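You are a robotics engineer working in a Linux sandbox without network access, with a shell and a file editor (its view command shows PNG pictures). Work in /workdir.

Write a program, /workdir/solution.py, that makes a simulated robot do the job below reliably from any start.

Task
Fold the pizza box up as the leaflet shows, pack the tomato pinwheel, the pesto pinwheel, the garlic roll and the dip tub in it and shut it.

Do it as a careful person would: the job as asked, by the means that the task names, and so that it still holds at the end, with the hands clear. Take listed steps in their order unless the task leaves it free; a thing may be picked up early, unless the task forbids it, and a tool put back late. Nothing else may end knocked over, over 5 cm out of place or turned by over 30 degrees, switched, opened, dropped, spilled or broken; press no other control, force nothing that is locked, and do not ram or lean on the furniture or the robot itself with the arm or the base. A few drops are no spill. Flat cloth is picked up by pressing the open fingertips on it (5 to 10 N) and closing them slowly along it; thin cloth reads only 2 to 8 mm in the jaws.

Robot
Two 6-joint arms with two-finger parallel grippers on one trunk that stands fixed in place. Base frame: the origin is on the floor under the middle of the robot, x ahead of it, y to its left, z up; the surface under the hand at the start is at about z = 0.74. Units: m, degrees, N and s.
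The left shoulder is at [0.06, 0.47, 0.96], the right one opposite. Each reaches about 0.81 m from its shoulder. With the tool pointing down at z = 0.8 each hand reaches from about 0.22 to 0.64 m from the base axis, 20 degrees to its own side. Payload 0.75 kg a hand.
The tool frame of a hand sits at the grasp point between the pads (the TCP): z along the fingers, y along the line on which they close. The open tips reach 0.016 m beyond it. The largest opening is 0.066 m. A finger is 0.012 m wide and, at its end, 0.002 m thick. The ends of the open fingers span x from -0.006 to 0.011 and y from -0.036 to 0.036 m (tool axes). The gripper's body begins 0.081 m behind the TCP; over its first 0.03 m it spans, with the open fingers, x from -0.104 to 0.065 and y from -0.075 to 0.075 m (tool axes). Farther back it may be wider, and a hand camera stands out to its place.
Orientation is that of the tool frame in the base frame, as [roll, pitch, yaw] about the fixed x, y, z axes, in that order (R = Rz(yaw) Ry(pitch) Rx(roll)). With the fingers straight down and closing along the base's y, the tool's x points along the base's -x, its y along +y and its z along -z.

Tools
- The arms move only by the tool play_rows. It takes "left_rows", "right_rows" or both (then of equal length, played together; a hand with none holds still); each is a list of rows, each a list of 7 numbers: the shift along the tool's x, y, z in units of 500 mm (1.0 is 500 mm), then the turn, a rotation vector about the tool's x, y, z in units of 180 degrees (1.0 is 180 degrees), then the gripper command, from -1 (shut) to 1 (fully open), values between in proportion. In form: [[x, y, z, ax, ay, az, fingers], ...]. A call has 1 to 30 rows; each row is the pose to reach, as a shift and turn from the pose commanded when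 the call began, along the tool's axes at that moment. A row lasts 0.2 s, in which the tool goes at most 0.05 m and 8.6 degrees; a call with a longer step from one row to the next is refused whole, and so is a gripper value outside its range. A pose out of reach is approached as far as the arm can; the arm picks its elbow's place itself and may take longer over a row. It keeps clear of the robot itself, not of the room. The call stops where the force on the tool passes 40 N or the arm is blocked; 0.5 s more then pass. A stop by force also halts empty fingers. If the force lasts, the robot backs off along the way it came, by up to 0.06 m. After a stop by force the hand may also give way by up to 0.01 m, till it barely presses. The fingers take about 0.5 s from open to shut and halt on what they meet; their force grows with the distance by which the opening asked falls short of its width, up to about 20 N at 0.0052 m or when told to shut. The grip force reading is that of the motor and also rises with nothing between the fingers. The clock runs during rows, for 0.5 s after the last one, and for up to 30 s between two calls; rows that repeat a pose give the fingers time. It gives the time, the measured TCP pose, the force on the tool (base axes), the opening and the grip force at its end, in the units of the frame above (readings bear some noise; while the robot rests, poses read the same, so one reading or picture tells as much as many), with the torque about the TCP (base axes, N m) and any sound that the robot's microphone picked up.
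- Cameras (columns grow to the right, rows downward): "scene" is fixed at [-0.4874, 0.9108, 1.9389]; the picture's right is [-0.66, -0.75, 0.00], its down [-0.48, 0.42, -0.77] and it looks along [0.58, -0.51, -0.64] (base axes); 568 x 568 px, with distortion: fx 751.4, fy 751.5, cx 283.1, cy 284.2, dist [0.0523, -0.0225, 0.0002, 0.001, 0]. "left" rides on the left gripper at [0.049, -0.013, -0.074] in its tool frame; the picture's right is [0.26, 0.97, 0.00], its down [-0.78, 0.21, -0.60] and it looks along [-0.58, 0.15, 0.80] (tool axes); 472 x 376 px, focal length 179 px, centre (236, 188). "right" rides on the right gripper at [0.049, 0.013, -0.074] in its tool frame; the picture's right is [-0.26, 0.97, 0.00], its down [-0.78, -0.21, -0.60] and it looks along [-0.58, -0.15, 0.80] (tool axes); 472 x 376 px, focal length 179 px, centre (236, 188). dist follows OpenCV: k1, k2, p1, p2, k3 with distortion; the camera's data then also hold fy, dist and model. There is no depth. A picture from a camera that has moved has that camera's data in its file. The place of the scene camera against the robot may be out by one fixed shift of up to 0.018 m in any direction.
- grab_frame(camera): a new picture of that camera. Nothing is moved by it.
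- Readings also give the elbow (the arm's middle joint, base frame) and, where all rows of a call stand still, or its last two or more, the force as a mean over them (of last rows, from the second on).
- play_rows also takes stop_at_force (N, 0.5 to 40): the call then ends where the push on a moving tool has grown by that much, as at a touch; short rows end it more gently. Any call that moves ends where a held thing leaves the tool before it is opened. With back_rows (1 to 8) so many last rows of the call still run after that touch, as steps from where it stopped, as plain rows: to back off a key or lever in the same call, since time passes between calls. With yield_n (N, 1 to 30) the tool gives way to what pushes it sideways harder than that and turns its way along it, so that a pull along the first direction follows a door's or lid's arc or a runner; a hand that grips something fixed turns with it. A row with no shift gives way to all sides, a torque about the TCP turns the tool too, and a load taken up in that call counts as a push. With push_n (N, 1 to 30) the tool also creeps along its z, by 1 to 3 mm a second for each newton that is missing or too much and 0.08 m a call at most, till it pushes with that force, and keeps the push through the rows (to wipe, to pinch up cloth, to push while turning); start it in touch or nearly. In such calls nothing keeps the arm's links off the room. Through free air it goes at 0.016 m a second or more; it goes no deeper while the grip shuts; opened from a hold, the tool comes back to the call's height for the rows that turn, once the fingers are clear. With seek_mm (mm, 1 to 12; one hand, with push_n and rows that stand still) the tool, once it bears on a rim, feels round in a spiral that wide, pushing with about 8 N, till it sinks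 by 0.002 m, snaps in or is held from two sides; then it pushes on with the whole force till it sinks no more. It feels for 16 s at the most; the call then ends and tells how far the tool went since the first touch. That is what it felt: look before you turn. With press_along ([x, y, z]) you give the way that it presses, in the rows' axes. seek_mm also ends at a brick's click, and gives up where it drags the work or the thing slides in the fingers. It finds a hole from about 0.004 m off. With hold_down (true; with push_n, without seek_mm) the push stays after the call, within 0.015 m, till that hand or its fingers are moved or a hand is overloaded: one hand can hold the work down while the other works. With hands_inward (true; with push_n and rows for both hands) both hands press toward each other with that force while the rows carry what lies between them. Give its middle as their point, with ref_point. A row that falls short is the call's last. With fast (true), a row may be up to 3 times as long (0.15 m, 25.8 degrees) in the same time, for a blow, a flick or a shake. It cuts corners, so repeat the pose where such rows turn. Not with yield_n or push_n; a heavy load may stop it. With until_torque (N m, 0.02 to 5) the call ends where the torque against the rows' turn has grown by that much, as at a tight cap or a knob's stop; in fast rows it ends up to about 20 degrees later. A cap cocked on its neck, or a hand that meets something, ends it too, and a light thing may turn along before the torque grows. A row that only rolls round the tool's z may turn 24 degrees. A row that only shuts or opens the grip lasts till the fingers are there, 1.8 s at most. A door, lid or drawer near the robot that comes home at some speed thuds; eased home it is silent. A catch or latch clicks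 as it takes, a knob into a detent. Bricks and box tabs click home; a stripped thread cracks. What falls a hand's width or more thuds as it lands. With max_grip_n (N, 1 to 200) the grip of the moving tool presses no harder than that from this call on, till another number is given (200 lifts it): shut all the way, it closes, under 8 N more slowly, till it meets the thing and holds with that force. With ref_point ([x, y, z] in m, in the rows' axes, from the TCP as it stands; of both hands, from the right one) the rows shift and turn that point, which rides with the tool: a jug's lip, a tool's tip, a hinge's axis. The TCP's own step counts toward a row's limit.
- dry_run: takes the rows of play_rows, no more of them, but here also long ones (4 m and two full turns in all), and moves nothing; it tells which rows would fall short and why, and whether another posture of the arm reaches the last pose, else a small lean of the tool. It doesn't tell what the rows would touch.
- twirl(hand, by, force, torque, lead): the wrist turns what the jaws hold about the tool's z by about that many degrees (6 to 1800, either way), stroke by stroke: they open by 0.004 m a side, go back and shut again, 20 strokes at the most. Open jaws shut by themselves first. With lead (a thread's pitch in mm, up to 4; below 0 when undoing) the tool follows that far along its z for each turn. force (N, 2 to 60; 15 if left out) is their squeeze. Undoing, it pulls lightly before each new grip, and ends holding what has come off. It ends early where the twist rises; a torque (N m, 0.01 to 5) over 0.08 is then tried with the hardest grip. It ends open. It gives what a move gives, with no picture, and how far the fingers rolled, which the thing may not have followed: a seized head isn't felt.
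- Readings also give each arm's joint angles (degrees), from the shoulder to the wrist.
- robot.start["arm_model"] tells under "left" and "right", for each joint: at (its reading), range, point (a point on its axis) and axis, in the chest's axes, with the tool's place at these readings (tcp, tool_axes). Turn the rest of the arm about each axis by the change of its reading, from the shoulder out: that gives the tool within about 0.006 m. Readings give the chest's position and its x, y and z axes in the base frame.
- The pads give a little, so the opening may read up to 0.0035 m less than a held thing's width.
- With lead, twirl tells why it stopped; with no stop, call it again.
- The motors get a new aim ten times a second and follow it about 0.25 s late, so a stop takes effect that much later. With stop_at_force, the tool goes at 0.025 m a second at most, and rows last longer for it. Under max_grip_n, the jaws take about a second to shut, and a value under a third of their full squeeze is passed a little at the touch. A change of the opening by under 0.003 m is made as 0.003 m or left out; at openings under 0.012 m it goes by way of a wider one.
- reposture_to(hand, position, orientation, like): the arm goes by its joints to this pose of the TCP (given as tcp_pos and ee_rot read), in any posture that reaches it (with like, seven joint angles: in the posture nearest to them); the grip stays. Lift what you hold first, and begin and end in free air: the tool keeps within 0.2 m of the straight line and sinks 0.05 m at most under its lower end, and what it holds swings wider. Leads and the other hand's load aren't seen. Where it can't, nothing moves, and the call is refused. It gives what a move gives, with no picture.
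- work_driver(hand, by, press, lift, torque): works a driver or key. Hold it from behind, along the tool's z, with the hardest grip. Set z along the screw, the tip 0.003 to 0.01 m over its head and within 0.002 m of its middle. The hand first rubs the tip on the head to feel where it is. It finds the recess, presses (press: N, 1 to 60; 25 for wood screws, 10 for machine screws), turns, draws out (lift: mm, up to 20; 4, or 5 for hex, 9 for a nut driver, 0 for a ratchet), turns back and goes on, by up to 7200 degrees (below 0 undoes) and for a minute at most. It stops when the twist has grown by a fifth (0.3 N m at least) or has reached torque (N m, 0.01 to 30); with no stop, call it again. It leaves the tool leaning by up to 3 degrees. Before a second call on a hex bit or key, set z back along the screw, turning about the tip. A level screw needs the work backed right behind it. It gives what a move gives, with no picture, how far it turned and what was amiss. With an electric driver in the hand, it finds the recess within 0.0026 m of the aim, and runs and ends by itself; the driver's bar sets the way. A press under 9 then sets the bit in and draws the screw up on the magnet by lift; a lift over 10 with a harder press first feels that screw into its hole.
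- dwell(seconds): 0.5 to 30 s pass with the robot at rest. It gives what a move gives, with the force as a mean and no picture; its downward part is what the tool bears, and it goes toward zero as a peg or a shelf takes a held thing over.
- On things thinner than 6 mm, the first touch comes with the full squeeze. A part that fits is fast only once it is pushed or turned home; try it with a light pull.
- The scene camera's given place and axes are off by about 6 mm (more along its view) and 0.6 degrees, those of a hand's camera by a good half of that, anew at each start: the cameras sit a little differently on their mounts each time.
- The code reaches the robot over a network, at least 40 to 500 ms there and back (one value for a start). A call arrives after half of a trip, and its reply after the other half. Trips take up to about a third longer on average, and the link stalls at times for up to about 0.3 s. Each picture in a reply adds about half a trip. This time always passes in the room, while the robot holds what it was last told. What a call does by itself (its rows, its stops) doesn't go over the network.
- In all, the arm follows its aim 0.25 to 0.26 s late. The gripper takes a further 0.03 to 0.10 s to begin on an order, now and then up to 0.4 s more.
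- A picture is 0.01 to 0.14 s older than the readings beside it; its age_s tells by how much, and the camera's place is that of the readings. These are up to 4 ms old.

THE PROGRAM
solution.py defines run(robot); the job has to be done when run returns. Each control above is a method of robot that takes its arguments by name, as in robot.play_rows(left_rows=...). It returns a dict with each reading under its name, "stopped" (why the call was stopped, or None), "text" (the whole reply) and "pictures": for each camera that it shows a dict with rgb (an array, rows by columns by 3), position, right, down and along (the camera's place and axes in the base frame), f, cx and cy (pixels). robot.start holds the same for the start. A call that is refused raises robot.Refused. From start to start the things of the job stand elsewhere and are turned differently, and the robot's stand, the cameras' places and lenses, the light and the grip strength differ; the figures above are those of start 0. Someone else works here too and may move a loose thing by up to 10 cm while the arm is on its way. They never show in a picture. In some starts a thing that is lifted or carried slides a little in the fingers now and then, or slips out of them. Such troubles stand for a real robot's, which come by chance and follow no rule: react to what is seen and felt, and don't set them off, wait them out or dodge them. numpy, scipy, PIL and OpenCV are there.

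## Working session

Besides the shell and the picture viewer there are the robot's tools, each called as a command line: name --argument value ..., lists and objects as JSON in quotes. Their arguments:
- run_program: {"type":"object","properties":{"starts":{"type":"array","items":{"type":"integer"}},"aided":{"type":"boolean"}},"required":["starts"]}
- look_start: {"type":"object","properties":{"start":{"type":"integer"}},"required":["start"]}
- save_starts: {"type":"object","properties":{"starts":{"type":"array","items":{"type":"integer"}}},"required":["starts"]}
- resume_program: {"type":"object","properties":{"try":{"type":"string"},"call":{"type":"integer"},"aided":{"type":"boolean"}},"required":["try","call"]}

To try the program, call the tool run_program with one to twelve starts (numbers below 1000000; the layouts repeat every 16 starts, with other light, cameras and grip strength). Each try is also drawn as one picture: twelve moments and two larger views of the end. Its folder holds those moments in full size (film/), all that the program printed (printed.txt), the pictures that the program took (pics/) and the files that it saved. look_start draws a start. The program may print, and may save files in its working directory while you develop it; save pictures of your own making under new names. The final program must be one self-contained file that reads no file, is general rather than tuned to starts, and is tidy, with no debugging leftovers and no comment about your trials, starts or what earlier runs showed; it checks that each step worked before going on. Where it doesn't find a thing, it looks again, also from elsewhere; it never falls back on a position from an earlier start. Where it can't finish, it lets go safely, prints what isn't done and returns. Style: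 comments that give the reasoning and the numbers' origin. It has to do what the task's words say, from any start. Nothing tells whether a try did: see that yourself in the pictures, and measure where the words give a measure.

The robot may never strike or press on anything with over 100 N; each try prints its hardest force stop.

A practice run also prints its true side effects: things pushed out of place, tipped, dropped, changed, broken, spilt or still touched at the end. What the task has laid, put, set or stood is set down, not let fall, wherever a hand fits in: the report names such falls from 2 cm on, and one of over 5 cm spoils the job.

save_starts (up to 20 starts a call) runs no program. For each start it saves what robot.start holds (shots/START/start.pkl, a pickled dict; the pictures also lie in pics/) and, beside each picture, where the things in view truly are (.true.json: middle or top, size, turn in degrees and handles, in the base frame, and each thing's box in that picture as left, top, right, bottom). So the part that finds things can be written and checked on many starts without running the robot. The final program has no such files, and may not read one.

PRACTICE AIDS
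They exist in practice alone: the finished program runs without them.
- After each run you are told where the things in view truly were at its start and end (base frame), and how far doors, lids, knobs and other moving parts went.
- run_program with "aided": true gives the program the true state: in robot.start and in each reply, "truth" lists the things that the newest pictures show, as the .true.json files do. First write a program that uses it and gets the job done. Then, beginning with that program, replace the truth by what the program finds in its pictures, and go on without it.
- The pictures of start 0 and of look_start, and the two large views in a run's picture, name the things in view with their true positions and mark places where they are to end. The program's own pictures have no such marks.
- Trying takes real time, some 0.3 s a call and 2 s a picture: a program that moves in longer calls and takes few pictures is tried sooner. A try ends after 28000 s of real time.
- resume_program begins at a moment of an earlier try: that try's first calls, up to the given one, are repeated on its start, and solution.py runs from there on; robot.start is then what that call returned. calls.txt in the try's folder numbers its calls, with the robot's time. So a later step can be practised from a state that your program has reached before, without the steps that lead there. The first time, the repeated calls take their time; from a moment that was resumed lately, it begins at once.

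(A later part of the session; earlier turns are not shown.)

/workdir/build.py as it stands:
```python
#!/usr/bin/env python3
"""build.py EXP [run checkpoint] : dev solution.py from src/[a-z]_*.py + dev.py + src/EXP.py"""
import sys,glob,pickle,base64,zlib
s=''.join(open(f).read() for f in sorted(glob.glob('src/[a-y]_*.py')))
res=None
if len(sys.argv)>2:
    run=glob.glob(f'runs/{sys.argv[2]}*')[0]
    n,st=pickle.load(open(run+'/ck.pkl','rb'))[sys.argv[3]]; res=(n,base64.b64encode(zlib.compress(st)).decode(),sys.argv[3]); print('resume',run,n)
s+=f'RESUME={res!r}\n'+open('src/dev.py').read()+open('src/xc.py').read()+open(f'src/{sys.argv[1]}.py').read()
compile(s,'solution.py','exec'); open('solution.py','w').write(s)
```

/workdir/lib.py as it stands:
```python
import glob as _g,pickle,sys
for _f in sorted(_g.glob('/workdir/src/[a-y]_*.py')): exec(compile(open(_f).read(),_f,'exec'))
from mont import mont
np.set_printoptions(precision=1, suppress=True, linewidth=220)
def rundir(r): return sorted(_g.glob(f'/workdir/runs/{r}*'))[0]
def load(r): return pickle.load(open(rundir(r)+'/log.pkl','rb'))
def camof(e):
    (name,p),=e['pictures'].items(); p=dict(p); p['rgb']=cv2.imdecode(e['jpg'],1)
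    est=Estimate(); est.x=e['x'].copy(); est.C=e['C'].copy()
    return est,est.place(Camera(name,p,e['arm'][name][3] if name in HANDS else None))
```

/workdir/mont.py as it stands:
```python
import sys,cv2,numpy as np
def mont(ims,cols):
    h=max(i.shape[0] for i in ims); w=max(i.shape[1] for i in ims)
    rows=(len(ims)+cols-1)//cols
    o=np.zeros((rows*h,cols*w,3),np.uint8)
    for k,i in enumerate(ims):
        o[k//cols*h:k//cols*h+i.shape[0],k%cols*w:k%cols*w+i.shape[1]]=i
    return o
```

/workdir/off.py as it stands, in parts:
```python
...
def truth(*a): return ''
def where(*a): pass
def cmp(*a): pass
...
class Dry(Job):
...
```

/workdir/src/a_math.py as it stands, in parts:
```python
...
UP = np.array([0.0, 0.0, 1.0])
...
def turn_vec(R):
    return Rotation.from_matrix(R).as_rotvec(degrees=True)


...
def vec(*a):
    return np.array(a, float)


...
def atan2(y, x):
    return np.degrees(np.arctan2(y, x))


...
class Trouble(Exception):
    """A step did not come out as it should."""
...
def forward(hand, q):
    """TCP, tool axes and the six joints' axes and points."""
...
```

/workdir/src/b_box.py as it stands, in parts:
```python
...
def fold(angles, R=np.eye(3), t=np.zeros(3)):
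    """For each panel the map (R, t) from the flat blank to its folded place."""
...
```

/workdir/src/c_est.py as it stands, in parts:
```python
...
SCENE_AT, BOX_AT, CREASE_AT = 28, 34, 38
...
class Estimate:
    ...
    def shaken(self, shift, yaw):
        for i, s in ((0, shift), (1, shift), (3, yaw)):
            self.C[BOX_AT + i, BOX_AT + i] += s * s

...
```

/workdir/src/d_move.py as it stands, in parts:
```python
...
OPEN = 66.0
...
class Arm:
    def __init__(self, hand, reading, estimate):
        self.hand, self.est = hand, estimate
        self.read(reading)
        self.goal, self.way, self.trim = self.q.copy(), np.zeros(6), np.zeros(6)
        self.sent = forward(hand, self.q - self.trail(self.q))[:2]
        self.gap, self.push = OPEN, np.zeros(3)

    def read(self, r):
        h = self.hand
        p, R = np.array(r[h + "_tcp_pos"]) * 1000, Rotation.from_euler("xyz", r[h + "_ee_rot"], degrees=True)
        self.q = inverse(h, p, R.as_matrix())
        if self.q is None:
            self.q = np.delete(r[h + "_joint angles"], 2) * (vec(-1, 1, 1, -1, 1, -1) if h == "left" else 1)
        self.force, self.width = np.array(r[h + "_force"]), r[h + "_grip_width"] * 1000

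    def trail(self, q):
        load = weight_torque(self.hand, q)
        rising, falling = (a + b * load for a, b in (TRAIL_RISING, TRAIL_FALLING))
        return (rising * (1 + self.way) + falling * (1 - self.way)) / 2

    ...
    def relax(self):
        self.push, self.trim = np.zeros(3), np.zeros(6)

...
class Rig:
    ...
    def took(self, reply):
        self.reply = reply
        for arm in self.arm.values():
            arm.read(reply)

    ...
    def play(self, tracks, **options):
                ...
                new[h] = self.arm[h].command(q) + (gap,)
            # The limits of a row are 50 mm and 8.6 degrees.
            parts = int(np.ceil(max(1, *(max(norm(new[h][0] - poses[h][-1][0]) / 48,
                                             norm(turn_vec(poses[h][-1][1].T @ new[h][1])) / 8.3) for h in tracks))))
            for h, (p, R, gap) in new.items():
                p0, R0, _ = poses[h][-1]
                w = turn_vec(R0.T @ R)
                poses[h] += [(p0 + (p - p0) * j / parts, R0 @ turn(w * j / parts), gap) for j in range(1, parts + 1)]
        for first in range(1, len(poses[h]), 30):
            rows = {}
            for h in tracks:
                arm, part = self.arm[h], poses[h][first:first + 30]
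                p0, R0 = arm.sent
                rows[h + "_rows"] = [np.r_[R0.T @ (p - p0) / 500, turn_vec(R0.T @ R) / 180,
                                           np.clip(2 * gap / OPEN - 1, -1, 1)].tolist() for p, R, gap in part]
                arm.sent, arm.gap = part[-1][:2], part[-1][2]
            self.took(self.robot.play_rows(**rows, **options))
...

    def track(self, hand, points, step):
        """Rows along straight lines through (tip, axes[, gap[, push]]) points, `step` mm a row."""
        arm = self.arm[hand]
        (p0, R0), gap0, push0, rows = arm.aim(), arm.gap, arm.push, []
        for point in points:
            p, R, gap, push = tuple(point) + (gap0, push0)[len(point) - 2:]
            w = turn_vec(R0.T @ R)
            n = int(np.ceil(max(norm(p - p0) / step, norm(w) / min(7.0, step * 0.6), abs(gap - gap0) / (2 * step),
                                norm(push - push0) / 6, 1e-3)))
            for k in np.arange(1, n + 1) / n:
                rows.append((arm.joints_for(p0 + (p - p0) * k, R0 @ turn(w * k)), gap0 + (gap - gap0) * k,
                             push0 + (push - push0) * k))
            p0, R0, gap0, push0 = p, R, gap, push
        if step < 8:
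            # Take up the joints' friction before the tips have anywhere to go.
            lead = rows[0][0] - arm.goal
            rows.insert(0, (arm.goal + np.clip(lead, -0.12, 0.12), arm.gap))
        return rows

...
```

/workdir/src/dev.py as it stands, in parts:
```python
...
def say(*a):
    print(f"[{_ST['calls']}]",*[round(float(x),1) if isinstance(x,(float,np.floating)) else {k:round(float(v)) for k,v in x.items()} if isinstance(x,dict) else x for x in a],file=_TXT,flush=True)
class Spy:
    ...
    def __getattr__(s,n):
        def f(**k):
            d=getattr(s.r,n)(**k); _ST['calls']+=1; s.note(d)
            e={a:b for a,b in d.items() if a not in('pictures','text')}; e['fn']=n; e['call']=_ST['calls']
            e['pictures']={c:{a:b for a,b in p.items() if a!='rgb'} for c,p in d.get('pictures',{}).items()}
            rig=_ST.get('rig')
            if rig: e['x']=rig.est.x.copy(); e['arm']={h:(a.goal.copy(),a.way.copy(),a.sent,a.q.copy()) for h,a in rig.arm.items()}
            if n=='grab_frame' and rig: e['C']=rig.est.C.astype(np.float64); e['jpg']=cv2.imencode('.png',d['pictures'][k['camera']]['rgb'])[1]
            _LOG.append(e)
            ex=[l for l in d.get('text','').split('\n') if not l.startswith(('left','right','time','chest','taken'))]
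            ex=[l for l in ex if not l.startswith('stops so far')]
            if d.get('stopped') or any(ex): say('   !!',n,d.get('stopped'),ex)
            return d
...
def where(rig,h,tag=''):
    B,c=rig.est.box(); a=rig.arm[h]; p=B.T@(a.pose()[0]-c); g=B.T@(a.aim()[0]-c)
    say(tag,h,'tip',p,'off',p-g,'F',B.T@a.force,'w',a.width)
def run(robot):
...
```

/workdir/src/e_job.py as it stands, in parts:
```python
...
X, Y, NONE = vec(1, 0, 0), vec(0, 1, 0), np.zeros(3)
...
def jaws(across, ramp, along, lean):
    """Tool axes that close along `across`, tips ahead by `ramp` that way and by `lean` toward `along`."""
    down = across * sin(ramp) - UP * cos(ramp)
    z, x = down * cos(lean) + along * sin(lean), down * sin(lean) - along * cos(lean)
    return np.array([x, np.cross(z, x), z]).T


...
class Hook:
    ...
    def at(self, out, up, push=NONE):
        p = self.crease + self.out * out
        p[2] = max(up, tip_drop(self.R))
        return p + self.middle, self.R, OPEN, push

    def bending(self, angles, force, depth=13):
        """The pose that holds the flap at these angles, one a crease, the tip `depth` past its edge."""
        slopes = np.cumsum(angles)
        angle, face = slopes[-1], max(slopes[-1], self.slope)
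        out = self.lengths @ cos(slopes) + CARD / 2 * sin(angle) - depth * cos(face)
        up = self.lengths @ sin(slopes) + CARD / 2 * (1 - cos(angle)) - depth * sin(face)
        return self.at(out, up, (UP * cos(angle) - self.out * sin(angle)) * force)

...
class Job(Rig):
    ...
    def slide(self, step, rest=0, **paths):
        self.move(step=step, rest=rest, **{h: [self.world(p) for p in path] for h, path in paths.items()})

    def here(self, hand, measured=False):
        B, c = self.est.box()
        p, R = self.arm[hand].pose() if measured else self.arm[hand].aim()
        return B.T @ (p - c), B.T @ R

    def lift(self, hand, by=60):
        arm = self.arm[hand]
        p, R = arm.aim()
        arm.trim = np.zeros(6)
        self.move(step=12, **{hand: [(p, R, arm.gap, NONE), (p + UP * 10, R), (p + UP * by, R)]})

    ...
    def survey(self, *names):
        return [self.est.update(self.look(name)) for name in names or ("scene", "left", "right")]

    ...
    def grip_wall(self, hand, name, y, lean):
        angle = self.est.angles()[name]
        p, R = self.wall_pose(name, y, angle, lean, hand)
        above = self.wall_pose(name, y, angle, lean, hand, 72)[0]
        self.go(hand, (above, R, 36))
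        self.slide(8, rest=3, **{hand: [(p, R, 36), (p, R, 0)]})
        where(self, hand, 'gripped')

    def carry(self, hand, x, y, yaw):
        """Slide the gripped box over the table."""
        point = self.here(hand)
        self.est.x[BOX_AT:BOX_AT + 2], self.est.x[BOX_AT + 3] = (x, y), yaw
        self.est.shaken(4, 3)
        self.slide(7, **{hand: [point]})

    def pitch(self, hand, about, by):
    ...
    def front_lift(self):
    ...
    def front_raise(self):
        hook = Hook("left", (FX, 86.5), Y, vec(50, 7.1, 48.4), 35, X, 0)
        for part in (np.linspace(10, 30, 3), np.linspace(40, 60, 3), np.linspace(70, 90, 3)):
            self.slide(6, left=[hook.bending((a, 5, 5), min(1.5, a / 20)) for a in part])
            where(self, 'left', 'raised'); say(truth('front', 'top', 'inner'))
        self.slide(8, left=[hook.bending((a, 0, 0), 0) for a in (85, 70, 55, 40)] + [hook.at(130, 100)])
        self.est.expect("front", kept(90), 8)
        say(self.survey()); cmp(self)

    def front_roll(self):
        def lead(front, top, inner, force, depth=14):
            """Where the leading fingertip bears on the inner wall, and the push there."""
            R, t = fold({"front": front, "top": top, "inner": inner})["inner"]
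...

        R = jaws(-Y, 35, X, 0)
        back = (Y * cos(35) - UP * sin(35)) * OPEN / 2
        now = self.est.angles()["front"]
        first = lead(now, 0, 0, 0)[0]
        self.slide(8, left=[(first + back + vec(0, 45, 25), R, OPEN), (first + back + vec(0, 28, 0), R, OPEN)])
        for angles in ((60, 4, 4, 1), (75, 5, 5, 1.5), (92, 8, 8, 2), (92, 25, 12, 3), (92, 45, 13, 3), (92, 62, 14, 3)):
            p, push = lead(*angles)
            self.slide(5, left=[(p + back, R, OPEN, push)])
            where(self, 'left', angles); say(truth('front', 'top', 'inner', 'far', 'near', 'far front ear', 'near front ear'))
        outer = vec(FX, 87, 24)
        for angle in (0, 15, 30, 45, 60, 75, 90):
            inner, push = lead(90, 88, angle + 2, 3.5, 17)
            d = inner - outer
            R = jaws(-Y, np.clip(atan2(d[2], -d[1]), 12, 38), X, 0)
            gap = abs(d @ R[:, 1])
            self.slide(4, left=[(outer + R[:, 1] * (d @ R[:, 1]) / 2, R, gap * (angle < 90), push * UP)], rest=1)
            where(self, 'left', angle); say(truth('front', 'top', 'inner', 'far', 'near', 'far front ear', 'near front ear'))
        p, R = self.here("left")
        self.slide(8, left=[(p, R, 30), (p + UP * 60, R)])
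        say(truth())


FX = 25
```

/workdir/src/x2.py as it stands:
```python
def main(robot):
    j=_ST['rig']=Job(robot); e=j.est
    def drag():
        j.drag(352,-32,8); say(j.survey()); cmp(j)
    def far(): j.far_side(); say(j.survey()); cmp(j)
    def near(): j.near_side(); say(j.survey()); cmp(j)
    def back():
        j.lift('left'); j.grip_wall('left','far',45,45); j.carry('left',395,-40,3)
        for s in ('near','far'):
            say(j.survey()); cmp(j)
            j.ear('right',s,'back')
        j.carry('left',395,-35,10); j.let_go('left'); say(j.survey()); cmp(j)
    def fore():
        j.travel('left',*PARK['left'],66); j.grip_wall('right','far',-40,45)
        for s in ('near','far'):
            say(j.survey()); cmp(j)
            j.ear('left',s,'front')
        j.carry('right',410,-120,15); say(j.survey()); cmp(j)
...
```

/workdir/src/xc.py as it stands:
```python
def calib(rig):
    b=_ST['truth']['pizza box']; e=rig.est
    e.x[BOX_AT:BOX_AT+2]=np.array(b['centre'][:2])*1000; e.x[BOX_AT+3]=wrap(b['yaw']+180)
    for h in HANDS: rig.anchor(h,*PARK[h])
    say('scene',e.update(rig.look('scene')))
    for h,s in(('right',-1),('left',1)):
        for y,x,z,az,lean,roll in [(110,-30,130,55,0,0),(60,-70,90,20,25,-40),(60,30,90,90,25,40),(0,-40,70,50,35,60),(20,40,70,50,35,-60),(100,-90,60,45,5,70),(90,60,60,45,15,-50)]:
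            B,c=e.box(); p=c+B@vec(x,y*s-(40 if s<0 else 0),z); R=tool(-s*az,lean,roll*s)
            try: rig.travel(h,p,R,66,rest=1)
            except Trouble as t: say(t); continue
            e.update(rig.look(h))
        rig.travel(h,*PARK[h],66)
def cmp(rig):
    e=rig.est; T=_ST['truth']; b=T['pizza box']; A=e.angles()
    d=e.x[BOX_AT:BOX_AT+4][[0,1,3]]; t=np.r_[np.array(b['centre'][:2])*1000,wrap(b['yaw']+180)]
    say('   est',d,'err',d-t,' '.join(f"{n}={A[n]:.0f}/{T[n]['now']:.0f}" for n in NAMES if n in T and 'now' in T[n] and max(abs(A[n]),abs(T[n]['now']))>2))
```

resume_program --try "runs/019_start13" --call 138 --aided true

```text
start 13: the program ran to its end; ended at 339 s after 25 calls; force stops 0; side effects: pizza box front is still touched; pizza box inner is still touched; pizza box left side is still touched; picture: runs/022_start13/film.png
truly, at the start (base frame, m): pizza box middle [0.416, -0.017, 0.741], turned -172.0 degrees; tomato pinwheel middle [0.354, 0.251, 0.764], turned -53.0 degrees; pizza box inside top [0.416, -0.019, 0.743], turned -172.0 degrees; pesto pinwheel middle [0.406, 0.321, 0.764], turned 77.0 degrees; garlic roll middle [0.473, 0.264, 0.767], turned -83.0 degrees; dip tub middle [0.523, 0.335, 0.767], turned -83.0 degrees; serving board middle [0.437, 0.293, 0.746], turned -83.0 degrees; pizza box right side middle [0.31, -0.032, 0.741], turned to 0.0 degrees (shut 90.0, open 0.0); pizza box right front ear middle [0.294, 0.079, 0.741], turned to -0.0 degrees (shut 90.0, open 0.0); pizza box right back ear middle [0.327, -0.142, 0.741], turned to 0.0 degrees (shut 90.0, open 0.0); pizza box front wall middle [0.399, 0.094, 0.741], turned to -0.0 degrees (shut 90.0, open 0.0); pizza box back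 wall middle [0.432, -0.127, 0.741], turned to -0.0 degrees (shut 90.0, open 0.0); pizza box wall top middle [0.395, 0.122, 0.741], turned to -0.0 degrees (shut 90.0, open 0.0); pizza box inner wall middle [0.391, 0.149, 0.741], turned to 0.0 degrees (shut 90.0, open 0.0); pizza box right lid wing middle [0.353, -0.25, 0.741], turned to 0.0 degrees (shut 90.0, open 0.0); pizza box left side middle [0.521, -0.001, 0.741], turned to 0.0 degrees (shut 90.0, open 0.0)
truly, at the end (base frame, m): pizza box middle [0.409, -0.12, 0.741], turned -164.0 degrees; tomato pinwheel middle [0.354, 0.251, 0.764], turned -53.0 degrees; pizza box inside top [0.41, -0.121, 0.743], turned -164.0 degrees; pesto pinwheel middle [0.406, 0.321, 0.764], turned 77.0 degrees; garlic roll middle [0.473, 0.264, 0.767], turned -83.0 degrees; dip tub middle [0.523, 0.335, 0.767], turned -83.0 degrees; pizza box wall top middle [0.387, -0.04, 0.792], turned to 87.5 degrees (shut 90.0, open 0.0); pizza box left front ear middle [0.437, -0.026, 0.767], turned to 90.0 degrees (shut 90.0, open 0.0); pizza box inner wall middle [0.394, -0.067, 0.787], turned to 12.6 degrees (shut 90.0, open 0.0); pizza box front wall middle [0.386, -0.037, 0.767], turned to 90.5 degrees (shut 90.0, open 0.0); pizza box left back ear middle [0.485, -0.19, 0.767], turned to 79.6 degrees (shut 90.0, open 0.0); pizza box left side middle [0.488, -0.098, 0.767], turned to 89.5 degrees (shut 90.0, open 0.0); pizza box right front ear middle [0.338, -0.062, 0.766], turned to 107.5 degrees (shut 90.0, open 0.0); pizza box back wall middle [0.439, -0.228, 0.742], turned to 0.1 degrees (shut 90.0, open 0.0); pizza box right side middle [0.331, -0.141, 0.767], turned to 91.6 degrees (shut 90.0, open 0.0); pizza box right back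 ear middle [0.381, -0.218, 0.766], turned to 81.3 degrees (shut 90.0, open 0.0)
truly, parts that move: pizza box right side turns from 90 (shut) to 0 (open) degrees: 0 at the start, 0 to 91.6 on the way, 91.6 at the end; pizza box right front ear turns from 90 (shut) to 0 (open) degrees: -0 at the start, -0 to 109.1 on the way, 107.5 at the end; pizza box right back ear turns from 90 (shut) to 0 (open) degrees: 0 at the start, 0 to 81.4 on the way, 81.3 at the end; pizza box front wall turns from 90 (shut) to 0 (open) degrees: -0 at the start, -0 to 90.6 on the way, 90.5 at the end; pizza box back wall turns from 90 (shut) to 0 (open) degrees: -0 at the start, -0.6 to 1.6 on the way, 0.1 at the end; pizza box wall top turns from 90 (shut) to 0 (open) degrees: -0 at the start, -0 to 87.5 on the way, 87.5 at the end; pizza box inner wall turns from 90 (shut) to 0 (open) degrees: 0 at the start, 0 to 13.5 on the way, 12.6 at the end; pizza box right lid wing turns from 90 (shut) to 0 (open) degrees: 0 at the start, 0 to 0 on the way, 0 at the end
CRASH
```

```bash
cd /workdir && cat $(ls -d runs/* | tail -1)/log.txt
```

```text
[143] [(119, 176), (88, 89), (10, 44)]
[143]    est [ 409.9 -120.2   14.9] err [ 3.9 -0.2 -0.1] far=88/90 far front ear=92/80 far back ear=95/80 near=75/77 near front ear=88/82 near back ear=84/81
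[144] rocked back=2 far=86 far front ear=80 far back ear=80 near=77 near front ear=82 near back ear=81 box [ 407. -122.  762.] 15.0 tilt 6
[145] under back=2 far=86 far front ear=80 far back ear=80 near=77 near front ear=82 near back ear=81 box [ 407. -122.  763.] 15.0 tilt 6
[147] down front=6 top=3 inner=3 far=89 far front ear=80 far back ear=80 near=77 near front ear=82 near back ear=81 box [ 408. -120.  741.] 15.0 tilt 0
[147] == checkpoint lift call 147 t 305.6
[148] raised left tip [ 25.9 138.   69.5] off [ 0.9 -0.5  0.1] F [ 0.1  3.4 -5.8] w 66.1
[148] front=24 top=11 inner=10 box [ 408. -120.  741.] 15.0 tilt 0
[149] raised left tip [ 26.4  99.8 103.1] off [ 1.4 -1.2  0.2] F [-5.   9.6  0.9] w 66.1
[149] front=57 top=9 inner=8 box [ 408. -120.  741.] 15.0 tilt 0
[150] raised left tip [ 26.4  54.  113.2] off [ 1.4 -0.2  0.5] F [-3.  10.1  1.6] w 66.1
[150] front=88 top=7 inner=6 box [ 409. -120.  741.] 15.0 tilt 0
[154] [(91, 126), (59, 61), (7, 27)]
[154]    est [ 409.9 -120.1   14.9] err [ 0.9 -0.1 -0.1] front=42/41 far=90/89 far front ear=92/86 far back ear=95/80 near=75/76 near front ear=88/82 near back ear=84/81
[154] == checkpoint raise call 154 t 319.4
[156] (60, 4, 4, 1) left tip [ 25.8 157.2  64.1] off [ 0.8 -0.1  1. ] F [-5.1  6.5  1.5] w 65.9
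[156] front=63 top=2 inner=2 far=89 near=76(old) far front ear=88 near front ear=82 box [ 409. -120.  741.] 15.0 tilt 0
[157] (75, 5, 5, 1.5) left tip [ 25.4 133.3  71.8] off [ 0.4 -0.4 -0.1] F [-3.7  8.5  1.3] w 65.9
[157] front=76 top=3 inner=2 far=89 near=76(old) far front ear=89 near front ear=85 box [ 409. -120.  741.] 15.0 tilt 0
[158] (92, 8, 8, 2) left tip [ 25.9 102.7  71.9] off [ 0.9 -0.  -1.3] F [-4.1  9.8  1.7] w 65.7
[158] front=90 top=9 inner=8 far=89 near=75 far front ear=90 near front ear=92 box [ 409. -120.  741.] 15.0 tilt 0
[159] (92, 25, 12, 3) left tip [25.6 90.2 66.7] off [ 0.6  1.  -0.8] F [-3.6 11.7  2.3] w 65.7
[159] front=91 top=23 inner=13 far=89 near=76 far front ear=90 near front ear=95 box [ 409. -120.  741.] 15.0 tilt 0
[160] (92, 45, 13, 3) left tip [25.5 79.2 56.1] off [ 0.6  0.9 -1.1] F [-2.3  9.7  5.4] w 66.1
[160] front=91 top=44 inner=13 far=89 near=77 far front ear=90 near front ear=101 box [ 409. -120.  741.] 16.0 tilt 0
[161] (92, 62, 14, 3) left tip [25.7 73.2 44.9] off [ 0.7  0.8 -0.8] F [-3.2 12.   5.1] w 65.9
[161] front=91 top=62 inner=13 far=89 near=81 far front ear=90 near front ear=106 box [ 409. -120.  741.] 16.0 tilt 0
[162] 0 left tip [25.4 67.5 40.3] off [0.4 0.  1. ] F [ 0.6 -1.4  7.4] w 50.4
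[162] front=90 top=73 inner=14 far=90 near=85 far front ear=90 near front ear=109 box [ 409. -120.  741.] 16.0 tilt 0
[163]    !! play_rows stopped in row 6 (left hand): the held thing left the tool; the commanded pose is now the measured one ['stopped in row 6 (left hand): the held thing left the tool; the commanded pose is now the measured one']
[163]  "solution.py", line 1051, in main
    stages(j,('dragged',drag),('far',far),('near',near),('back',back),('fore',fore),('lift',j.front_lift),('raise',j.front_raise),('roll',j.front_roll))
  File "solution.py", line 1015, in stages
    if on: f(); checkpoint(rig,n)
  File "solution.py", line 949, in front_roll
    self.slide(4, left=[(outer + R[:, 1] * (d @ R[:, 1]) / 2, R, gap * (angle < 90), push * UP)], rest=1)
  File "solution.py", line 721, in slide
    self.move(step=step, rest=rest, **{h: [self.world(p) for p in path] for h, path in paths.items()})
  File "solution.py", line 586, in move
    return self.play({h: t + t[-1:] * rest for h, t in tracks.items()}, **options)
  File "solution.py", line 562, in play
    raise Trouble(self.reply["stopped"] or short[0])
<run_path>.Trouble: stopped in row 6 (left hand): the held thing left the tool; the commanded pose is now the measured one
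```

```bash
cd /workdir && python3 - <<'E'
from lib import *
L=load('022')
e=L[-1]; print({k:v for k,v in e.items() if k not in('x','arm','pictures','truth')})
print(L[-2]['left_grip_force'],L[-2]['left_grip_width'])
print([ (t['name'],{k:v for k,v in t.items() if k not in('name','box')}) for t in e['truth'] if 'inner' in t['name'] or t['name']=='pizza box' or 'inside' in t['name']])
E
```

```text
{'stopped': 'stopped in row 6 (left hand): the held thing left the tool; the commanded pose is now the measured one', 'time': 339.1, 'left_tcp_pos': [0.4168, -0.0366, 0.791], 'left_ee_rot': [-150.1, -3.9, -159.9], 'left_force': [-3.2, 3.8, 2.8], 'left_torque': [-0.2, -0.18, -0.04], 'left_grip_width': 0.0436, 'left_grip_force': 0.5, 'left_joint angles': [50.8, 49.3, 0.0, 70.0, 22.3, 35.2, 56.5], 'left_elbow': [0.2278, 0.264, 1.1111], 'right_tcp_pos': [0.5074, -0.1503, 0.7867], 'right_ee_rot': [179.7, 46.2, -77.3], 'right_force': [0.1, -1.1, 2.0], 'right_torque': [-0.42, -0.13, -0.06], 'right_grip_width': 0.002, 'right_grip_force': 33.1, 'right_joint angles': [20.5, 51.0, 0.0, 75.2, 54.8, 61.1, -113.7], 'right_elbow': [0.3139, -0.3749, 1.1021], "left joints allow a turn about the tool's z of": [230.0, -120.0], 'chest position': [-0.0002, 0.0, 0.9599], 'chest axes': [[1.0, 0.0, 0.0002], [0.0, 1.0, -0.0001], [-0.0002, 0.0001, 1.0]], 'stopped in row 6 (left hand)': 'the held thing left the tool; the commanded pose is now the measured one', 'fn': 'play_rows', 'call': 163}
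1.5 0.0504
[('pizza box', {'centre': [0.409, -0.12, 0.741], 'size': [0.163, 0.173, 0.003], 'yaw': -164.0, 'tilt': 0, 'foot_top_z': [0.74, 0.743]}), ('pizza box inside', {'top': [0.41, -0.121, 0.743], 'size': [0.136, 0.136], 'yaw': -164.0}), ('pizza box inner wall', {'centre': [0.394, -0.067, 0.787], 'handles': [[0.399, -0.082, 0.784]], 'moves': 'turns', 'axis': [0.96, 0.27, 0.0], 'pivot': [0.388, -0.043, 0.792], 'now': 12.6, 'shut_open': [90.0, 0.0]})]
```

```bash
cd /workdir && python3 - <<'E'
s=open('src/d_move.py').read()
a=s.index('        for first in range(1, len(poses[h]), 30):'); b=s.index('    def track(self')
s=s[:a]+'''        first, total = 1, len(poses[h])
        while first < total:
            rows = {}
            for h in tracks:
                arm, part = self.arm[h], poses[h][first:first + 30]
                p0, R0 = arm.sent
                # After a stop the way back onto the path may take some rows.
                w, shift = turn_vec(R0.T @ part[0][1]), part[0][0] - p0
                rows[h + "_rows"] = [np.r_[R0.T @ (p - p0) / 500, turn_vec(R0.T @ R) / 180,
                                           np.clip(2 * gap / OPEN - 1, -1, 1)].tolist() for p, R, gap in part]
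                arm.sent, arm.gap = part[-1][:2], part[-1][2]
            self.took(self.robot.play_rows(**rows, **options))
            stopped = self.reply["stopped"]
            if stopped:
                for h in tracks:
                    self.arm[h].sent = forward(h, self.arm[h].q)[:2]
                if "held thing left" in stopped:
                    first += max(1, int(stopped.split()[3]) - 2)
                    continue
            short = [k + ": " + str(v) for k, v in self.reply.items() if "out of reach" in k]
            if stopped or short:
                raise Trouble(stopped or short[0])
            first += 30

'''+s[b:]
open('src/d_move.py','w').write(s)
s=open('src/e_job.py').read()
a=s.index('        for angles in ((60, 4, 4, 1)'); b=s.index('        p, R = self.here("left")\n        self.slide(8, left=[(p, R, 30), (p + UP * 60, R)])')
s=s[:a]+'''        path = []
        for angles in ((60, 4, 4, 1), (75, 5, 5, 1.5), (91, 8, 8, 2), (91, 25, 12, 3), (91, 45, 13, 3), (91, 62, 14, 3)):
            p, push = lead(*angles)
            path.append((p + back, R, OPEN, push))
        self.slide(5, left=path)
        outer, path = vec(FX, 88, 24), []
        for top, inner in ((76, 14), (88, 16), (90, 30), (90, 45), (90, 60), (90, 75), (90, 88)):
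            p, push = lead(90, top, inner, 3.5, 17)
            d = p - outer
            R = jaws(-Y, np.clip(atan2(d[2], -d[1]), 12, 38), X, 0)
            path.append((outer + R[:, 1] * (d @ R[:, 1]) / 2, R, abs(d @ R[:, 1]) * (inner < 85), push * UP))
        self.slide(3, left=path, rest=3)
        where(self, 'left', 'pinched'); say(truth())
'''+s[b:]
open('src/e_job.py','w').write(s)
E
./build.py x2 022 raise
```

```text
resume runs/022_start13 154
```

resume_program --try "runs/022_start13" --call 154 --aided true

```text
start 13: the program ran to its end; ended at 341 s after 5 calls; force stops 0; side effects: pizza box left side is still touched; picture: runs/023_start13/film.png
truly, at the start (base frame, m): pizza box middle [0.416, -0.017, 0.741], turned -172.0 degrees; tomato pinwheel middle [0.354, 0.251, 0.764], turned -53.0 degrees; pizza box inside top [0.416, -0.019, 0.743], turned -172.0 degrees; pesto pinwheel middle [0.406, 0.321, 0.764], turned 77.0 degrees; garlic roll middle [0.473, 0.264, 0.767], turned -83.0 degrees; dip tub middle [0.523, 0.335, 0.767], turned -83.0 degrees; serving board middle [0.437, 0.293, 0.746], turned -83.0 degrees; pizza box right side middle [0.31, -0.032, 0.741], turned to 0.0 degrees (shut 90.0, open 0.0); pizza box right front ear middle [0.294, 0.079, 0.741], turned to -0.0 degrees (shut 90.0, open 0.0); pizza box right back ear middle [0.327, -0.142, 0.741], turned to 0.0 degrees (shut 90.0, open 0.0); pizza box front wall middle [0.399, 0.094, 0.741], turned to -0.0 degrees (shut 90.0, open 0.0); pizza box back wall middle [0.432, -0.127, 0.741], turned to -0.0 degrees (shut 90.0, open 0.0); pizza box wall top middle [0.395, 0.122, 0.741], turned to -0.0 degrees (shut 90.0, open 0.0); pizza box inner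 wall middle [0.391, 0.149, 0.741], turned to 0.0 degrees (shut 90.0, open 0.0); pizza box right lid wing middle [0.353, -0.25, 0.741], turned to 0.0 degrees (shut 90.0, open 0.0); pizza box left side middle [0.521, -0.001, 0.741], turned to 0.0 degrees (shut 90.0, open 0.0)
truly, at the end (base frame, m): pizza box middle [0.41, -0.121, 0.741], turned -164.0 degrees; tomato pinwheel middle [0.354, 0.251, 0.764], turned -53.0 degrees; pizza box inside top [0.41, -0.122, 0.743], turned -164.0 degrees; pesto pinwheel middle [0.406, 0.321, 0.764], turned 77.0 degrees; garlic roll middle [0.473, 0.264, 0.767], turned -83.0 degrees; dip tub middle [0.523, 0.335, 0.767], turned -83.0 degrees; pizza box inner wall middle [0.383, -0.025, 0.805], turned to 31.2 degrees (shut 90.0, open 0.0); pizza box left back ear middle [0.486, -0.191, 0.766], turned to 79.6 degrees (shut 90.0, open 0.0); pizza box left side middle [0.488, -0.099, 0.767], turned to 89.8 degrees (shut 90.0, open 0.0); pizza box wall top middle [0.378, -0.008, 0.784], turned to 51.5 degrees (shut 90.0, open 0.0); pizza box left front ear middle [0.437, -0.025, 0.767], turned to 87.2 degrees (shut 90.0, open 0.0); pizza box front wall middle [0.382, -0.022, 0.761], turned to 51.4 degrees (shut 90.0, open 0.0); pizza box back wall middle [0.44, -0.228, 0.741], turned to 0.1 degrees (shut 90.0, open 0.0); pizza box right front ear middle [0.33, -0.052, 0.772], turned to 82.0 degrees (shut 90.0, open 0.0); pizza box right back ear middle [0.376, -0.221, 0.772], turned to 81.3 degrees (shut 90.0, open 0.0); pizza box right side middle [0.326, -0.144, 0.766], turned to 77.5 degrees (shut 90.0, open 0.0)
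truly, parts that move: pizza box right side turns from 90 (shut) to 0 (open) degrees: 0 at the start, 0 to 90 on the way, 77.5 at the end; pizza box right front ear turns from 90 (shut) to 0 (open) degrees: -0 at the start, -0 to 105.3 on the way, 82 at the end; pizza box right back ear turns from 90 (shut) to 0 (open) degrees: 0 at the start, 0 to 81.4 on the way, 81.3 at the end; pizza box front wall turns from 90 (shut) to 0 (open) degrees: -0 at the start, -0 to 90.6 on the way, 51.4 at the end; pizza box back wall turns from 90 (shut) to 0 (open) degrees: -0 at the start, -0.6 to 1.6 on the way, 0.1 at the end; pizza box wall top turns from 90 (shut) to 0 (open) degrees: -0 at the start, -0 to 96.7 on the way, 51.5 at the end; pizza box inner wall turns from 90 (shut) to 0 (open) degrees: 0 at the start, 0 to 62.2 on the way, 31.2 at the end; pizza box right lid wing turns from 90 (shut) to 0 (open) degrees: 0 at the start, 0 to 0 on the way, 0 at the end
```

```bash
cd /workdir && cat $(ls -d runs/* | tail -1)/log.txt
```

```text
[158] pinched left tip [26.6 79.5 35. ] off [ 1.6 -2.8  9.8] F [  4.3 -10.7   1.3] w 13.9
[158] front=89 top=97 inner=62 far=90 far front ear=90 far back ear=80 near=90 near front ear=90 near back ear=81 box [ 410. -121.  741.] 16.0 tilt 0
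[159] front=51 top=52 inner=31 far=90 far front ear=87 far back ear=80 near=78 near front ear=82 near back ear=81 box [ 410. -121.  741.] 16.0 tilt 0
[159] == checkpoint roll call 159 t 341.1
```

```bash
cd /workdir && python3 - <<'E'
s=open('src/e_job.py').read()
a=s.index('        outer, path = vec(FX, 88, 24), []'); b=s.index('        p, R = self.here("left")\n        self.slide(8, left=[(p, R, 30), (p + UP * 60, R)])')
s=s[:a]+'''        outer, path = vec(FX, 88, 15), []
        for top, inner in ((76, 14), (88, 16), (92, 30), (92, 45), (92, 60), (85, 78), (80, 95)):
            p, push = lead(90, top, inner, 4, 9)
            d = p - outer
            R = jaws(-Y, np.clip(atan2(d[2], -d[1]), 2, 38), X, 0)
            path.append((outer + R[:, 1] * (d @ R[:, 1]) / 2, R, min(OPEN, abs(d @ R[:, 1])) * (inner < 85), push * UP - 4 * Y))
        for point in path:
            self.slide(3, left=[point], rest=1)
            where(self, 'left', 'pinch'); say(truth('front', 'top', 'inner', 'near'))
        self.slide(3, left=[point], rest=4)
        where(self, 'left', 'pinched'); say(truth())
'''+s[b:]
s=s.replace("p, push = lead(*angles)\n","p, push = lead(*angles, 9)\n").replace("FX = 25","FX = 42")
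s=s.replace('''        R = jaws(-Y, 35, X, 0)
        back =''','''        self.carry("right", 385, -85, 15)
        say(self.survey()); cmp(self)
        R = jaws(-Y, 35, X, 0)
        back =''')
s=s.replace('''        point = self.here(hand)
        self.est.x[BOX_AT:BOX_AT + 2], self.est.x[BOX_AT + 3] = (x, y), yaw
        self.est.shaken(4, 3)
        self.slide(7, **{hand: [point]})
''','''        point, push = self.here(hand), self.arm[hand].push
        self.slide(7, **{hand: [point + (0, NONE)]})
        self.est.x[BOX_AT:BOX_AT + 2], self.est.x[BOX_AT + 3] = (x, y), yaw
        self.est.shaken(4, 3)
        self.slide(7, **{hand: [point, point + (0, push)]})
''')
s=s.replace("self.slide(8, left=[hook.bending((a, 0, 0), 0) for a in (85, 70, 55, 40)] + [hook.at(130, 100)])","self.slide(8, left=[hook.bending((a, 0, 0), 0) for a in (85, 70, 55, 40)] + [hook.at(150, 90)])")
s=s.replace('        self.carry("right", 385, -85, 15)\n','        self.lift("left", 50)\n        self.carry("right", 385, -85, 15)\n')
s=s.replace("self.slide(8, left=[(first + back + vec(0, 45, 25), R, OPEN), (first + back + vec(0, 28, 0), R, OPEN)])","self.slide(8, left=[(first + back + vec(0, 45, 60), R, OPEN), (first + back + vec(0, 35, 15), R, OPEN), (first + back + vec(0, 25, 0), R, OPEN)])")
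open('src/e_job.py','w').write(s)
E
cat > t1.py <<'E'
from off import *
j=Dry(410,-120,15,far=78,near=78,near_back_ear=90,far_back_ear=90,near_front_ear=90,far_front_ear=90); j.quiet=True
j.grip_wall('right','far',-40,45); j.front_lift(); j.front_raise(); j.front_roll()
E
python3 t1.py; ./build.py x2 022 raise
```

```text
r grip_wall 26 [ 21  56  56  47  79 -94] arm 512 leaflet=14
r grip_wall 12 [ 21  59  60  48  75 -98] arm 513 body-box=10
r upright<front_lift 6 [  21   51   75   53   61 -114] arm 511 body-box=5
r pitch<front_lift 7 [  21   51   75   53   61 -114] arm 162 body-box=10
r upright<front_lift 3 [  21   51   75   53   61 -114] arm 162 body-box=10
r carry<front_roll 2 [  21   51   75   53   61 -114] arm 221 body-box=10
r carry<front_roll 9 [  26   50   78   56   57 -113] arm 179 body-box=10
l front_roll 19 [-39  26 118 -72  21  11] arm 185 food=-2
l front_roll 36 [-48  41  87 -38  25 -33] arm 89 food=-2 body-box=-16
l front_roll 7 [-48  43  88 -49  22 -21] arm 83 body-box=-24
l front_roll 6 [-49  44  83 -32  27 -39] arm 83 body-box=-24
l front_roll 8 [-51  48  73 -14  39 -56] arm 82 body-box=-17
l front_roll 7 [-52  52  64  -7  51 -63] arm 72 body-box=-4
l front_roll 7 [-53  58  52  -2  66 -67] arm 65 body-box=6
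resume runs/022_start13 154
```

resume_program --try "runs/022_start13" --call 154 --aided true

```text
start 13: the program ran to its end; ended at 364 s after 21 calls; force stops 0; side effects: pizza box left side is still touched; picture: runs/024_start13/film.png
truly, at the start (base frame, m): pizza box middle [0.416, -0.017, 0.741], turned -172.0 degrees; tomato pinwheel middle [0.354, 0.251, 0.764], turned -53.0 degrees; pizza box inside top [0.416, -0.019, 0.743], turned -172.0 degrees; pesto pinwheel middle [0.406, 0.321, 0.764], turned 77.0 degrees; garlic roll middle [0.473, 0.264, 0.767], turned -83.0 degrees; dip tub middle [0.523, 0.335, 0.767], turned -83.0 degrees; serving board middle [0.437, 0.293, 0.746], turned -83.0 degrees; pizza box right side middle [0.31, -0.032, 0.741], turned to 0.0 degrees (shut 90.0, open 0.0); pizza box right front ear middle [0.294, 0.079, 0.741], turned to -0.0 degrees (shut 90.0, open 0.0); pizza box right back ear middle [0.327, -0.142, 0.741], turned to 0.0 degrees (shut 90.0, open 0.0); pizza box front wall middle [0.399, 0.094, 0.741], turned to -0.0 degrees (shut 90.0, open 0.0); pizza box back wall middle [0.432, -0.127, 0.741], turned to -0.0 degrees (shut 90.0, open 0.0); pizza box wall top middle [0.395, 0.122, 0.741], turned to -0.0 degrees (shut 90.0, open 0.0); pizza box inner wall middle [0.391, 0.149, 0.741], turned to 0.0 degrees (shut 90.0, open 0.0); pizza box right lid wing middle [0.353, -0.25, 0.741], turned to 0.0 degrees (shut 90.0, open 0.0); pizza box left side middle [0.521, -0.001, 0.741], turned to 0.0 degrees (shut 90.0, open 0.0)
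truly, at the end (base frame, m): pizza box middle [0.388, -0.093, 0.742], turned -165.0 degrees; tomato pinwheel middle [0.354, 0.251, 0.764], turned -53.0 degrees; pizza box inside top [0.388, -0.095, 0.744], turned -165.0 degrees; pesto pinwheel middle [0.406, 0.321, 0.764], turned 77.0 degrees; garlic roll middle [0.473, 0.264, 0.767], turned -83.0 degrees; dip tub middle [0.523, 0.335, 0.767], turned -83.0 degrees; pizza box left back ear middle [0.463, -0.165, 0.767], turned to 79.5 degrees (shut 90.0, open 0.0); pizza box left side middle [0.467, -0.072, 0.768], turned to 90.1 degrees (shut 90.0, open 0.0); pizza box inner wall middle [0.363, -0.002, 0.803], turned to 33.2 degrees (shut 90.0, open 0.0); pizza box left front ear middle [0.416, 0.002, 0.768], turned to 87.4 degrees (shut 90.0, open 0.0); pizza box wall top middle [0.358, 0.019, 0.785], turned to 57.3 degrees (shut 90.0, open 0.0); pizza box front wall middle [0.361, 0.005, 0.762], turned to 52.0 degrees (shut 90.0, open 0.0); pizza box back wall middle [0.417, -0.201, 0.742], turned to 0.0 degrees (shut 90.0, open 0.0); pizza box right front ear middle [0.309, -0.025, 0.773], turned to 82.0 degrees (shut 90.0, open 0.0); pizza box right back ear middle [0.353, -0.194, 0.772], turned to 81.3 degrees (shut 90.0, open 0.0); pizza box right side middle [0.304, -0.116, 0.766], turned to 77.5 degrees (shut 90.0, open 0.0)
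truly, parts that move: pizza box right side turns from 90 (shut) to 0 (open) degrees: 0 at the start, 0 to 91.1 on the way, 77.5 at the end; pizza box right front ear turns from 90 (shut) to 0 (open) degrees: -0 at the start, -0 to 108.3 on the way, 82 at the end; pizza box right back ear turns from 90 (shut) to 0 (open) degrees: 0 at the start, 0 to 81.3 on the way, 81.3 at the end; pizza box front wall turns from 90 (shut) to 0 (open) degrees: -0 at the start, -0 to 90.6 on the way, 52 at the end; pizza box back wall turns from 90 (shut) to 0 (open) degrees: -0 at the start, -0.1 to 0.1 on the way, 0 at the end; pizza box wall top turns from 90 (shut) to 0 (open) degrees: -0 at the start, -0 to 98.3 on the way, 57.3 at the end; pizza box inner wall turns from 90 (shut) to 0 (open) degrees: 0 at the start, 0 to 62.6 on the way, 33.2 at the end; pizza box right lid wing turns from 90 (shut) to 0 (open) degrees: 0 at the start, 0 to 0 on the way, 0 at the end
```

```bash
cd /workdir && cat $(ls -d runs/* | tail -1)/log.txt
```

```text
[160] [(145, 151), (33, 51), (0, 15)]
[160]    est [384.  -85.9  15.4] err [1.  0.1 0.4] front=42/41 far=90/90 far front ear=92/86 far back ear=95/80 near=75/76 near front ear=88/82 near back ear=84/81
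[164] pinch left tip [41.9 62.6 33.3] off [-0.1 -0.5 -1.1] F [ 0.3 -0.9  5.3] w 63.0
[164] front=91 top=79 inner=12 near=88 box [382. -86. 741.] 15.0 tilt 0
[165]    !! play_rows stopped in row 6 (left hand): the held thing left the tool; the commanded pose is now the measured one ['stopped in row 6 (left hand): the held thing left the tool; the commanded pose is now the measured one']
[166] pinch left tip [41.9 61.8 31.5] off [-0.1 -2.4  1.4] F [-1.7  5.9  1.1] w 55.4
[166] front=90 top=88 inner=11 near=91 box [383. -87. 741.] 15.0 tilt 0
[167] pinch left tip [43.9 59.6 36.3] off [ 1.9 -6.6 12.3] F [-3.5 14.   2.4] w 47.9
[167] front=90 top=90 inner=10 near=90 box [385. -90. 741.] 15.0 tilt 0
[168]    !! play_rows stopped in row 7 (left hand): the held thing left the tool; the commanded pose is now the measured one ['stopped in row 7 (left hand): the held thing left the tool; the commanded pose is now the measured one']
[169] pinch left tip [43.6 60.8 32.4] off [ 1.6 -8.4 12.6] F [-3.5 12.5  1.6] w 38.7
[169] front=90 top=96 inner=19 near=90 box [386. -92. 742.] 16.0 tilt 0
[170]    !! play_rows stopped in row 7 (left hand): the held thing left the tool; the commanded pose is now the measured one ['stopped in row 7 (left hand): the held thing left the tool; the commanded pose is now the measured one']
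[171] pinch left tip [45.3 61.3 32.3] off [  3.3 -11.8  15.8] F [1.8 1.4 7.1] w 29.9
[171] front=90 top=98 inner=30 near=90 box [388. -95. 742.] 15.0 tilt 0
[172] pinch left tip [44.4 64.  31.6] off [  2.4 -12.5  16.2] F [-4.6 12.6  2. ] w 23.6
[172] front=90 top=98 inner=42 near=90 box [388. -96. 742.] 15.0 tilt 0
[173] pinch left tip [44.2 68.3 31.8] off [  2.2 -12.2  16.5] F [  6.6 -14.7  -3.8] w 15.5
[173] front=89 top=97 inner=62 near=90 box [388. -96. 742.] 16.0 tilt 0
[174] pinched left tip [44.4 68.6 32.2] off [  2.4 -12.   16.9] F [  5.5 -12.7  -4. ] w 15.3
[174] front=89 top=97 inner=63 far=90 far front ear=90 far back ear=80 near=90 near front ear=90 near back ear=81 box [388. -96. 742.] 16.0 tilt 0
[175] front=52 top=57 inner=33 far=90 far front ear=87 far back ear=80 near=78 near front ear=82 near back ear=81 box [388. -93. 742.] 15.0 tilt 0
[175] == checkpoint roll call 175 t 363.6
```

```bash
cd /workdir && python3 - <<'E'
s=open('src/e_job.py').read()
a=s.index('        for point in path:\n            self.slide(3, left=[point], rest=1)'); b=s.index("        where(self, 'left', 'pinched'); say(truth())")
s=s[:a]+'''        self.slide(8, left=path, rest=4)
'''+s[b:]
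s=s.replace("    def front_roll(self):","    def front_over(self):").replace('''        def lead(front, top, inner, force, depth=14):
            """Where the leading fingertip bears on the inner wall, and the push there."""
            R, t = fold({"front": front, "top": top, "inner": inner})["inner"]
            return R @ vec(FX, 192 - depth, -1.5) + t, R[:, 2] * force

''','').replace('''        outer, path = vec(FX, 88, 15), []''','''        where(self, 'left', 'over'); say(truth())

    def front_roll(self):
        outer, path = vec(FX, 88, 15), []''')
s+='''

def lead(front, top, inner, force, depth=14):
    """Where the leading fingertip bears on the inner wall, and the push there."""
    R, t = fold({"front": front, "top": top, "inner": inner})["inner"]
    return R @ vec(FX, 192 - depth, -1.5) + t, R[:, 2] * force
'''
open('src/e_job.py','w').write(s)
s=open('src/d_move.py').read()
s=s.replace('''                for h in tracks:
                    self.arm[h].sent = forward(h, self.arm[h].q)[:2]
                if "held thing left" in stopped:
                    first += max(1, int(stopped.split()[3]) - 2)
                    continue
''','''                for h in tracks:
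                    self.arm[h].lose_command()
''').replace('''                # After a stop the way back onto the path may take some rows.
                w, shift = turn_vec(R0.T @ part[0][1]), part[0][0] - p0
''','').replace('''        self.goal, self.way, self.trim = self.q.copy(), np.zeros(6), np.zeros(6)
        self.sent = forward(hand, self.q - self.trail(self.q))[:2]
        self.gap, self.push = OPEN, np.zeros(3)
''','''        self.gap = OPEN
        self.lose_command()

    def lose_command(self):
        """At the start and after a stop the last command is known only from where the arm has sagged to."""
        self.goal, self.way, self.adrift = self.q.copy(), np.zeros(6), True
        self.sent = forward(self.hand, self.q - self.trail(self.q))[:2]
        self.relax()
''')
open('src/d_move.py','w').write(s)
s=open('src/x2.py').read()
s=s.replace("('roll',","('over',j.front_over),('roll',")
open('src/x2.py','w').write(s)
s=open('src/dev.py').read()
s=s.replace("            e={a:b for","            if n=='play_rows': _ST['rows']=len(k.get('left_rows') or k.get('right_rows'))\n            e={a:b for").replace("'w',a.width)","'w',a.width,'rows',_ST.get('rows'))")
open('src/dev.py','w').write(s)
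E
./build.py x2 022 raise
```

```text
resume runs/022_start13 154
```

resume_program --try "runs/022_start13" --call 154 --aided true

```text
start 13: the program ran to its end; ended at 347 s after 11 calls; force stops 0; side effects: pizza box left side is still touched; picture: runs/025_start13/film.png
truly, at the start (base frame, m): pizza box middle [0.416, -0.017, 0.741], turned -172.0 degrees; tomato pinwheel middle [0.354, 0.251, 0.764], turned -53.0 degrees; pizza box inside top [0.416, -0.019, 0.743], turned -172.0 degrees; pesto pinwheel middle [0.406, 0.321, 0.764], turned 77.0 degrees; garlic roll middle [0.473, 0.264, 0.767], turned -83.0 degrees; dip tub middle [0.523, 0.335, 0.767], turned -83.0 degrees; serving board middle [0.437, 0.293, 0.746], turned -83.0 degrees; pizza box right side middle [0.31, -0.032, 0.741], turned to 0.0 degrees (shut 90.0, open 0.0); pizza box right front ear middle [0.294, 0.079, 0.741], turned to -0.0 degrees (shut 90.0, open 0.0); pizza box right back ear middle [0.327, -0.142, 0.741], turned to 0.0 degrees (shut 90.0, open 0.0); pizza box front wall middle [0.399, 0.094, 0.741], turned to -0.0 degrees (shut 90.0, open 0.0); pizza box back wall middle [0.432, -0.127, 0.741], turned to -0.0 degrees (shut 90.0, open 0.0); pizza box wall top middle [0.395, 0.122, 0.741], turned to -0.0 degrees (shut 90.0, open 0.0); pizza box inner wall middle [0.391, 0.149, 0.741], turned to 0.0 degrees (shut 90.0, open 0.0); pizza box right lid wing middle [0.353, -0.25, 0.741], turned to 0.0 degrees (shut 90.0, open 0.0); pizza box left side middle [0.521, -0.001, 0.741], turned to 0.0 degrees (shut 90.0, open 0.0)
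truly, at the end (base frame, m): pizza box middle [0.382, -0.085, 0.742], turned -165.0 degrees; tomato pinwheel middle [0.354, 0.251, 0.764], turned -53.0 degrees; pizza box inside top [0.382, -0.087, 0.744], turned -165.0 degrees; pesto pinwheel middle [0.406, 0.321, 0.764], turned 77.0 degrees; garlic roll middle [0.473, 0.264, 0.767], turned -83.0 degrees; dip tub middle [0.523, 0.335, 0.767], turned -83.0 degrees; pizza box left back ear middle [0.457, -0.157, 0.766], turned to 79.5 degrees (shut 90.0, open 0.0); pizza box left side middle [0.46, -0.064, 0.768], turned to 90.0 degrees (shut 90.0, open 0.0); pizza box inner wall middle [0.356, 0.01, 0.807], turned to 32.6 degrees (shut 90.0, open 0.0); pizza box left front ear middle [0.41, 0.01, 0.768], turned to 87.3 degrees (shut 90.0, open 0.0); pizza box wall top middle [0.351, 0.027, 0.786], turned to 51.1 degrees (shut 90.0, open 0.0); pizza box front wall middle [0.355, 0.013, 0.763], turned to 51.0 degrees (shut 90.0, open 0.0); pizza box back wall middle [0.411, -0.193, 0.742], turned to 0.7 degrees (shut 90.0, open 0.0); pizza box right front ear middle [0.302, -0.017, 0.774], turned to 82.1 degrees (shut 90.0, open 0.0); pizza box right back ear middle [0.347, -0.186, 0.772], turned to 81.3 degrees (shut 90.0, open 0.0); pizza box right side middle [0.298, -0.109, 0.767], turned to 77.5 degrees (shut 90.0, open 0.0)
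truly, parts that move: pizza box right side turns from 90 (shut) to 0 (open) degrees: 0 at the start, 0 to 89.9 on the way, 77.5 at the end; pizza box right front ear turns from 90 (shut) to 0 (open) degrees: -0 at the start, -0 to 106.2 on the way, 82.1 at the end; pizza box right back ear turns from 90 (shut) to 0 (open) degrees: 0 at the start, 0 to 81.3 on the way, 81.3 at the end; pizza box front wall turns from 90 (shut) to 0 (open) degrees: -0 at the start, -0 to 90.6 on the way, 51 at the end; pizza box back wall turns from 90 (shut) to 0 (open) degrees: -0 at the start, -0 to 0.7 on the way, 0.7 at the end; pizza box wall top turns from 90 (shut) to 0 (open) degrees: -0 at the start, -0 to 94.7 on the way, 51.1 at the end; pizza box inner wall turns from 90 (shut) to 0 (open) degrees: 0 at the start, 0 to 65.6 on the way, 32.6 at the end; pizza box right lid wing turns from 90 (shut) to 0 (open) degrees: 0 at the start, 0 to 0 on the way, 0 at the end
```

```bash
cd /workdir && cat $(ls -d runs/* | tail -1)/log.txt
```

```text
[160] [(145, 151), (33, 51), (0, 15)]
[160]    est [384.  -85.9  15.4] err [1.  0.1 0.4] front=42/41 far=90/90 far front ear=92/86 far back ear=95/80 near=75/76 near front ear=88/82 near back ear=84/81
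[163] over left tip [41.7 68.8 46.2] off [-0.3  0.1 -1.4] F [-2.1  7.9  6.7] w 66.1 rows 7
[163] front=91 top=61 inner=14 far=90 far front ear=90 far back ear=80 near=81 near front ear=106 near back ear=81 box [382. -86. 741.] 15.0 tilt 0
[163] == checkpoint over call 163 t 340.4
[164] pinched left tip [42.8 73.6 21.2] off [ 0.8 -7.   6. ] F [  4.8 -14.4  -2.9] w 18.9 rows 18
[164] front=89 top=95 inner=66 far=90 far front ear=90 far back ear=80 near=90 near front ear=90 near back ear=81 box [384. -89. 742.] 16.0 tilt 0
[165] front=51 top=51 inner=33 back=1 far=90 far front ear=87 far back ear=80 near=78 near front ear=82 near back ear=81 box [382. -85. 742.] 15.0 tilt 1
[165] == checkpoint roll call 165 t 347.3
```

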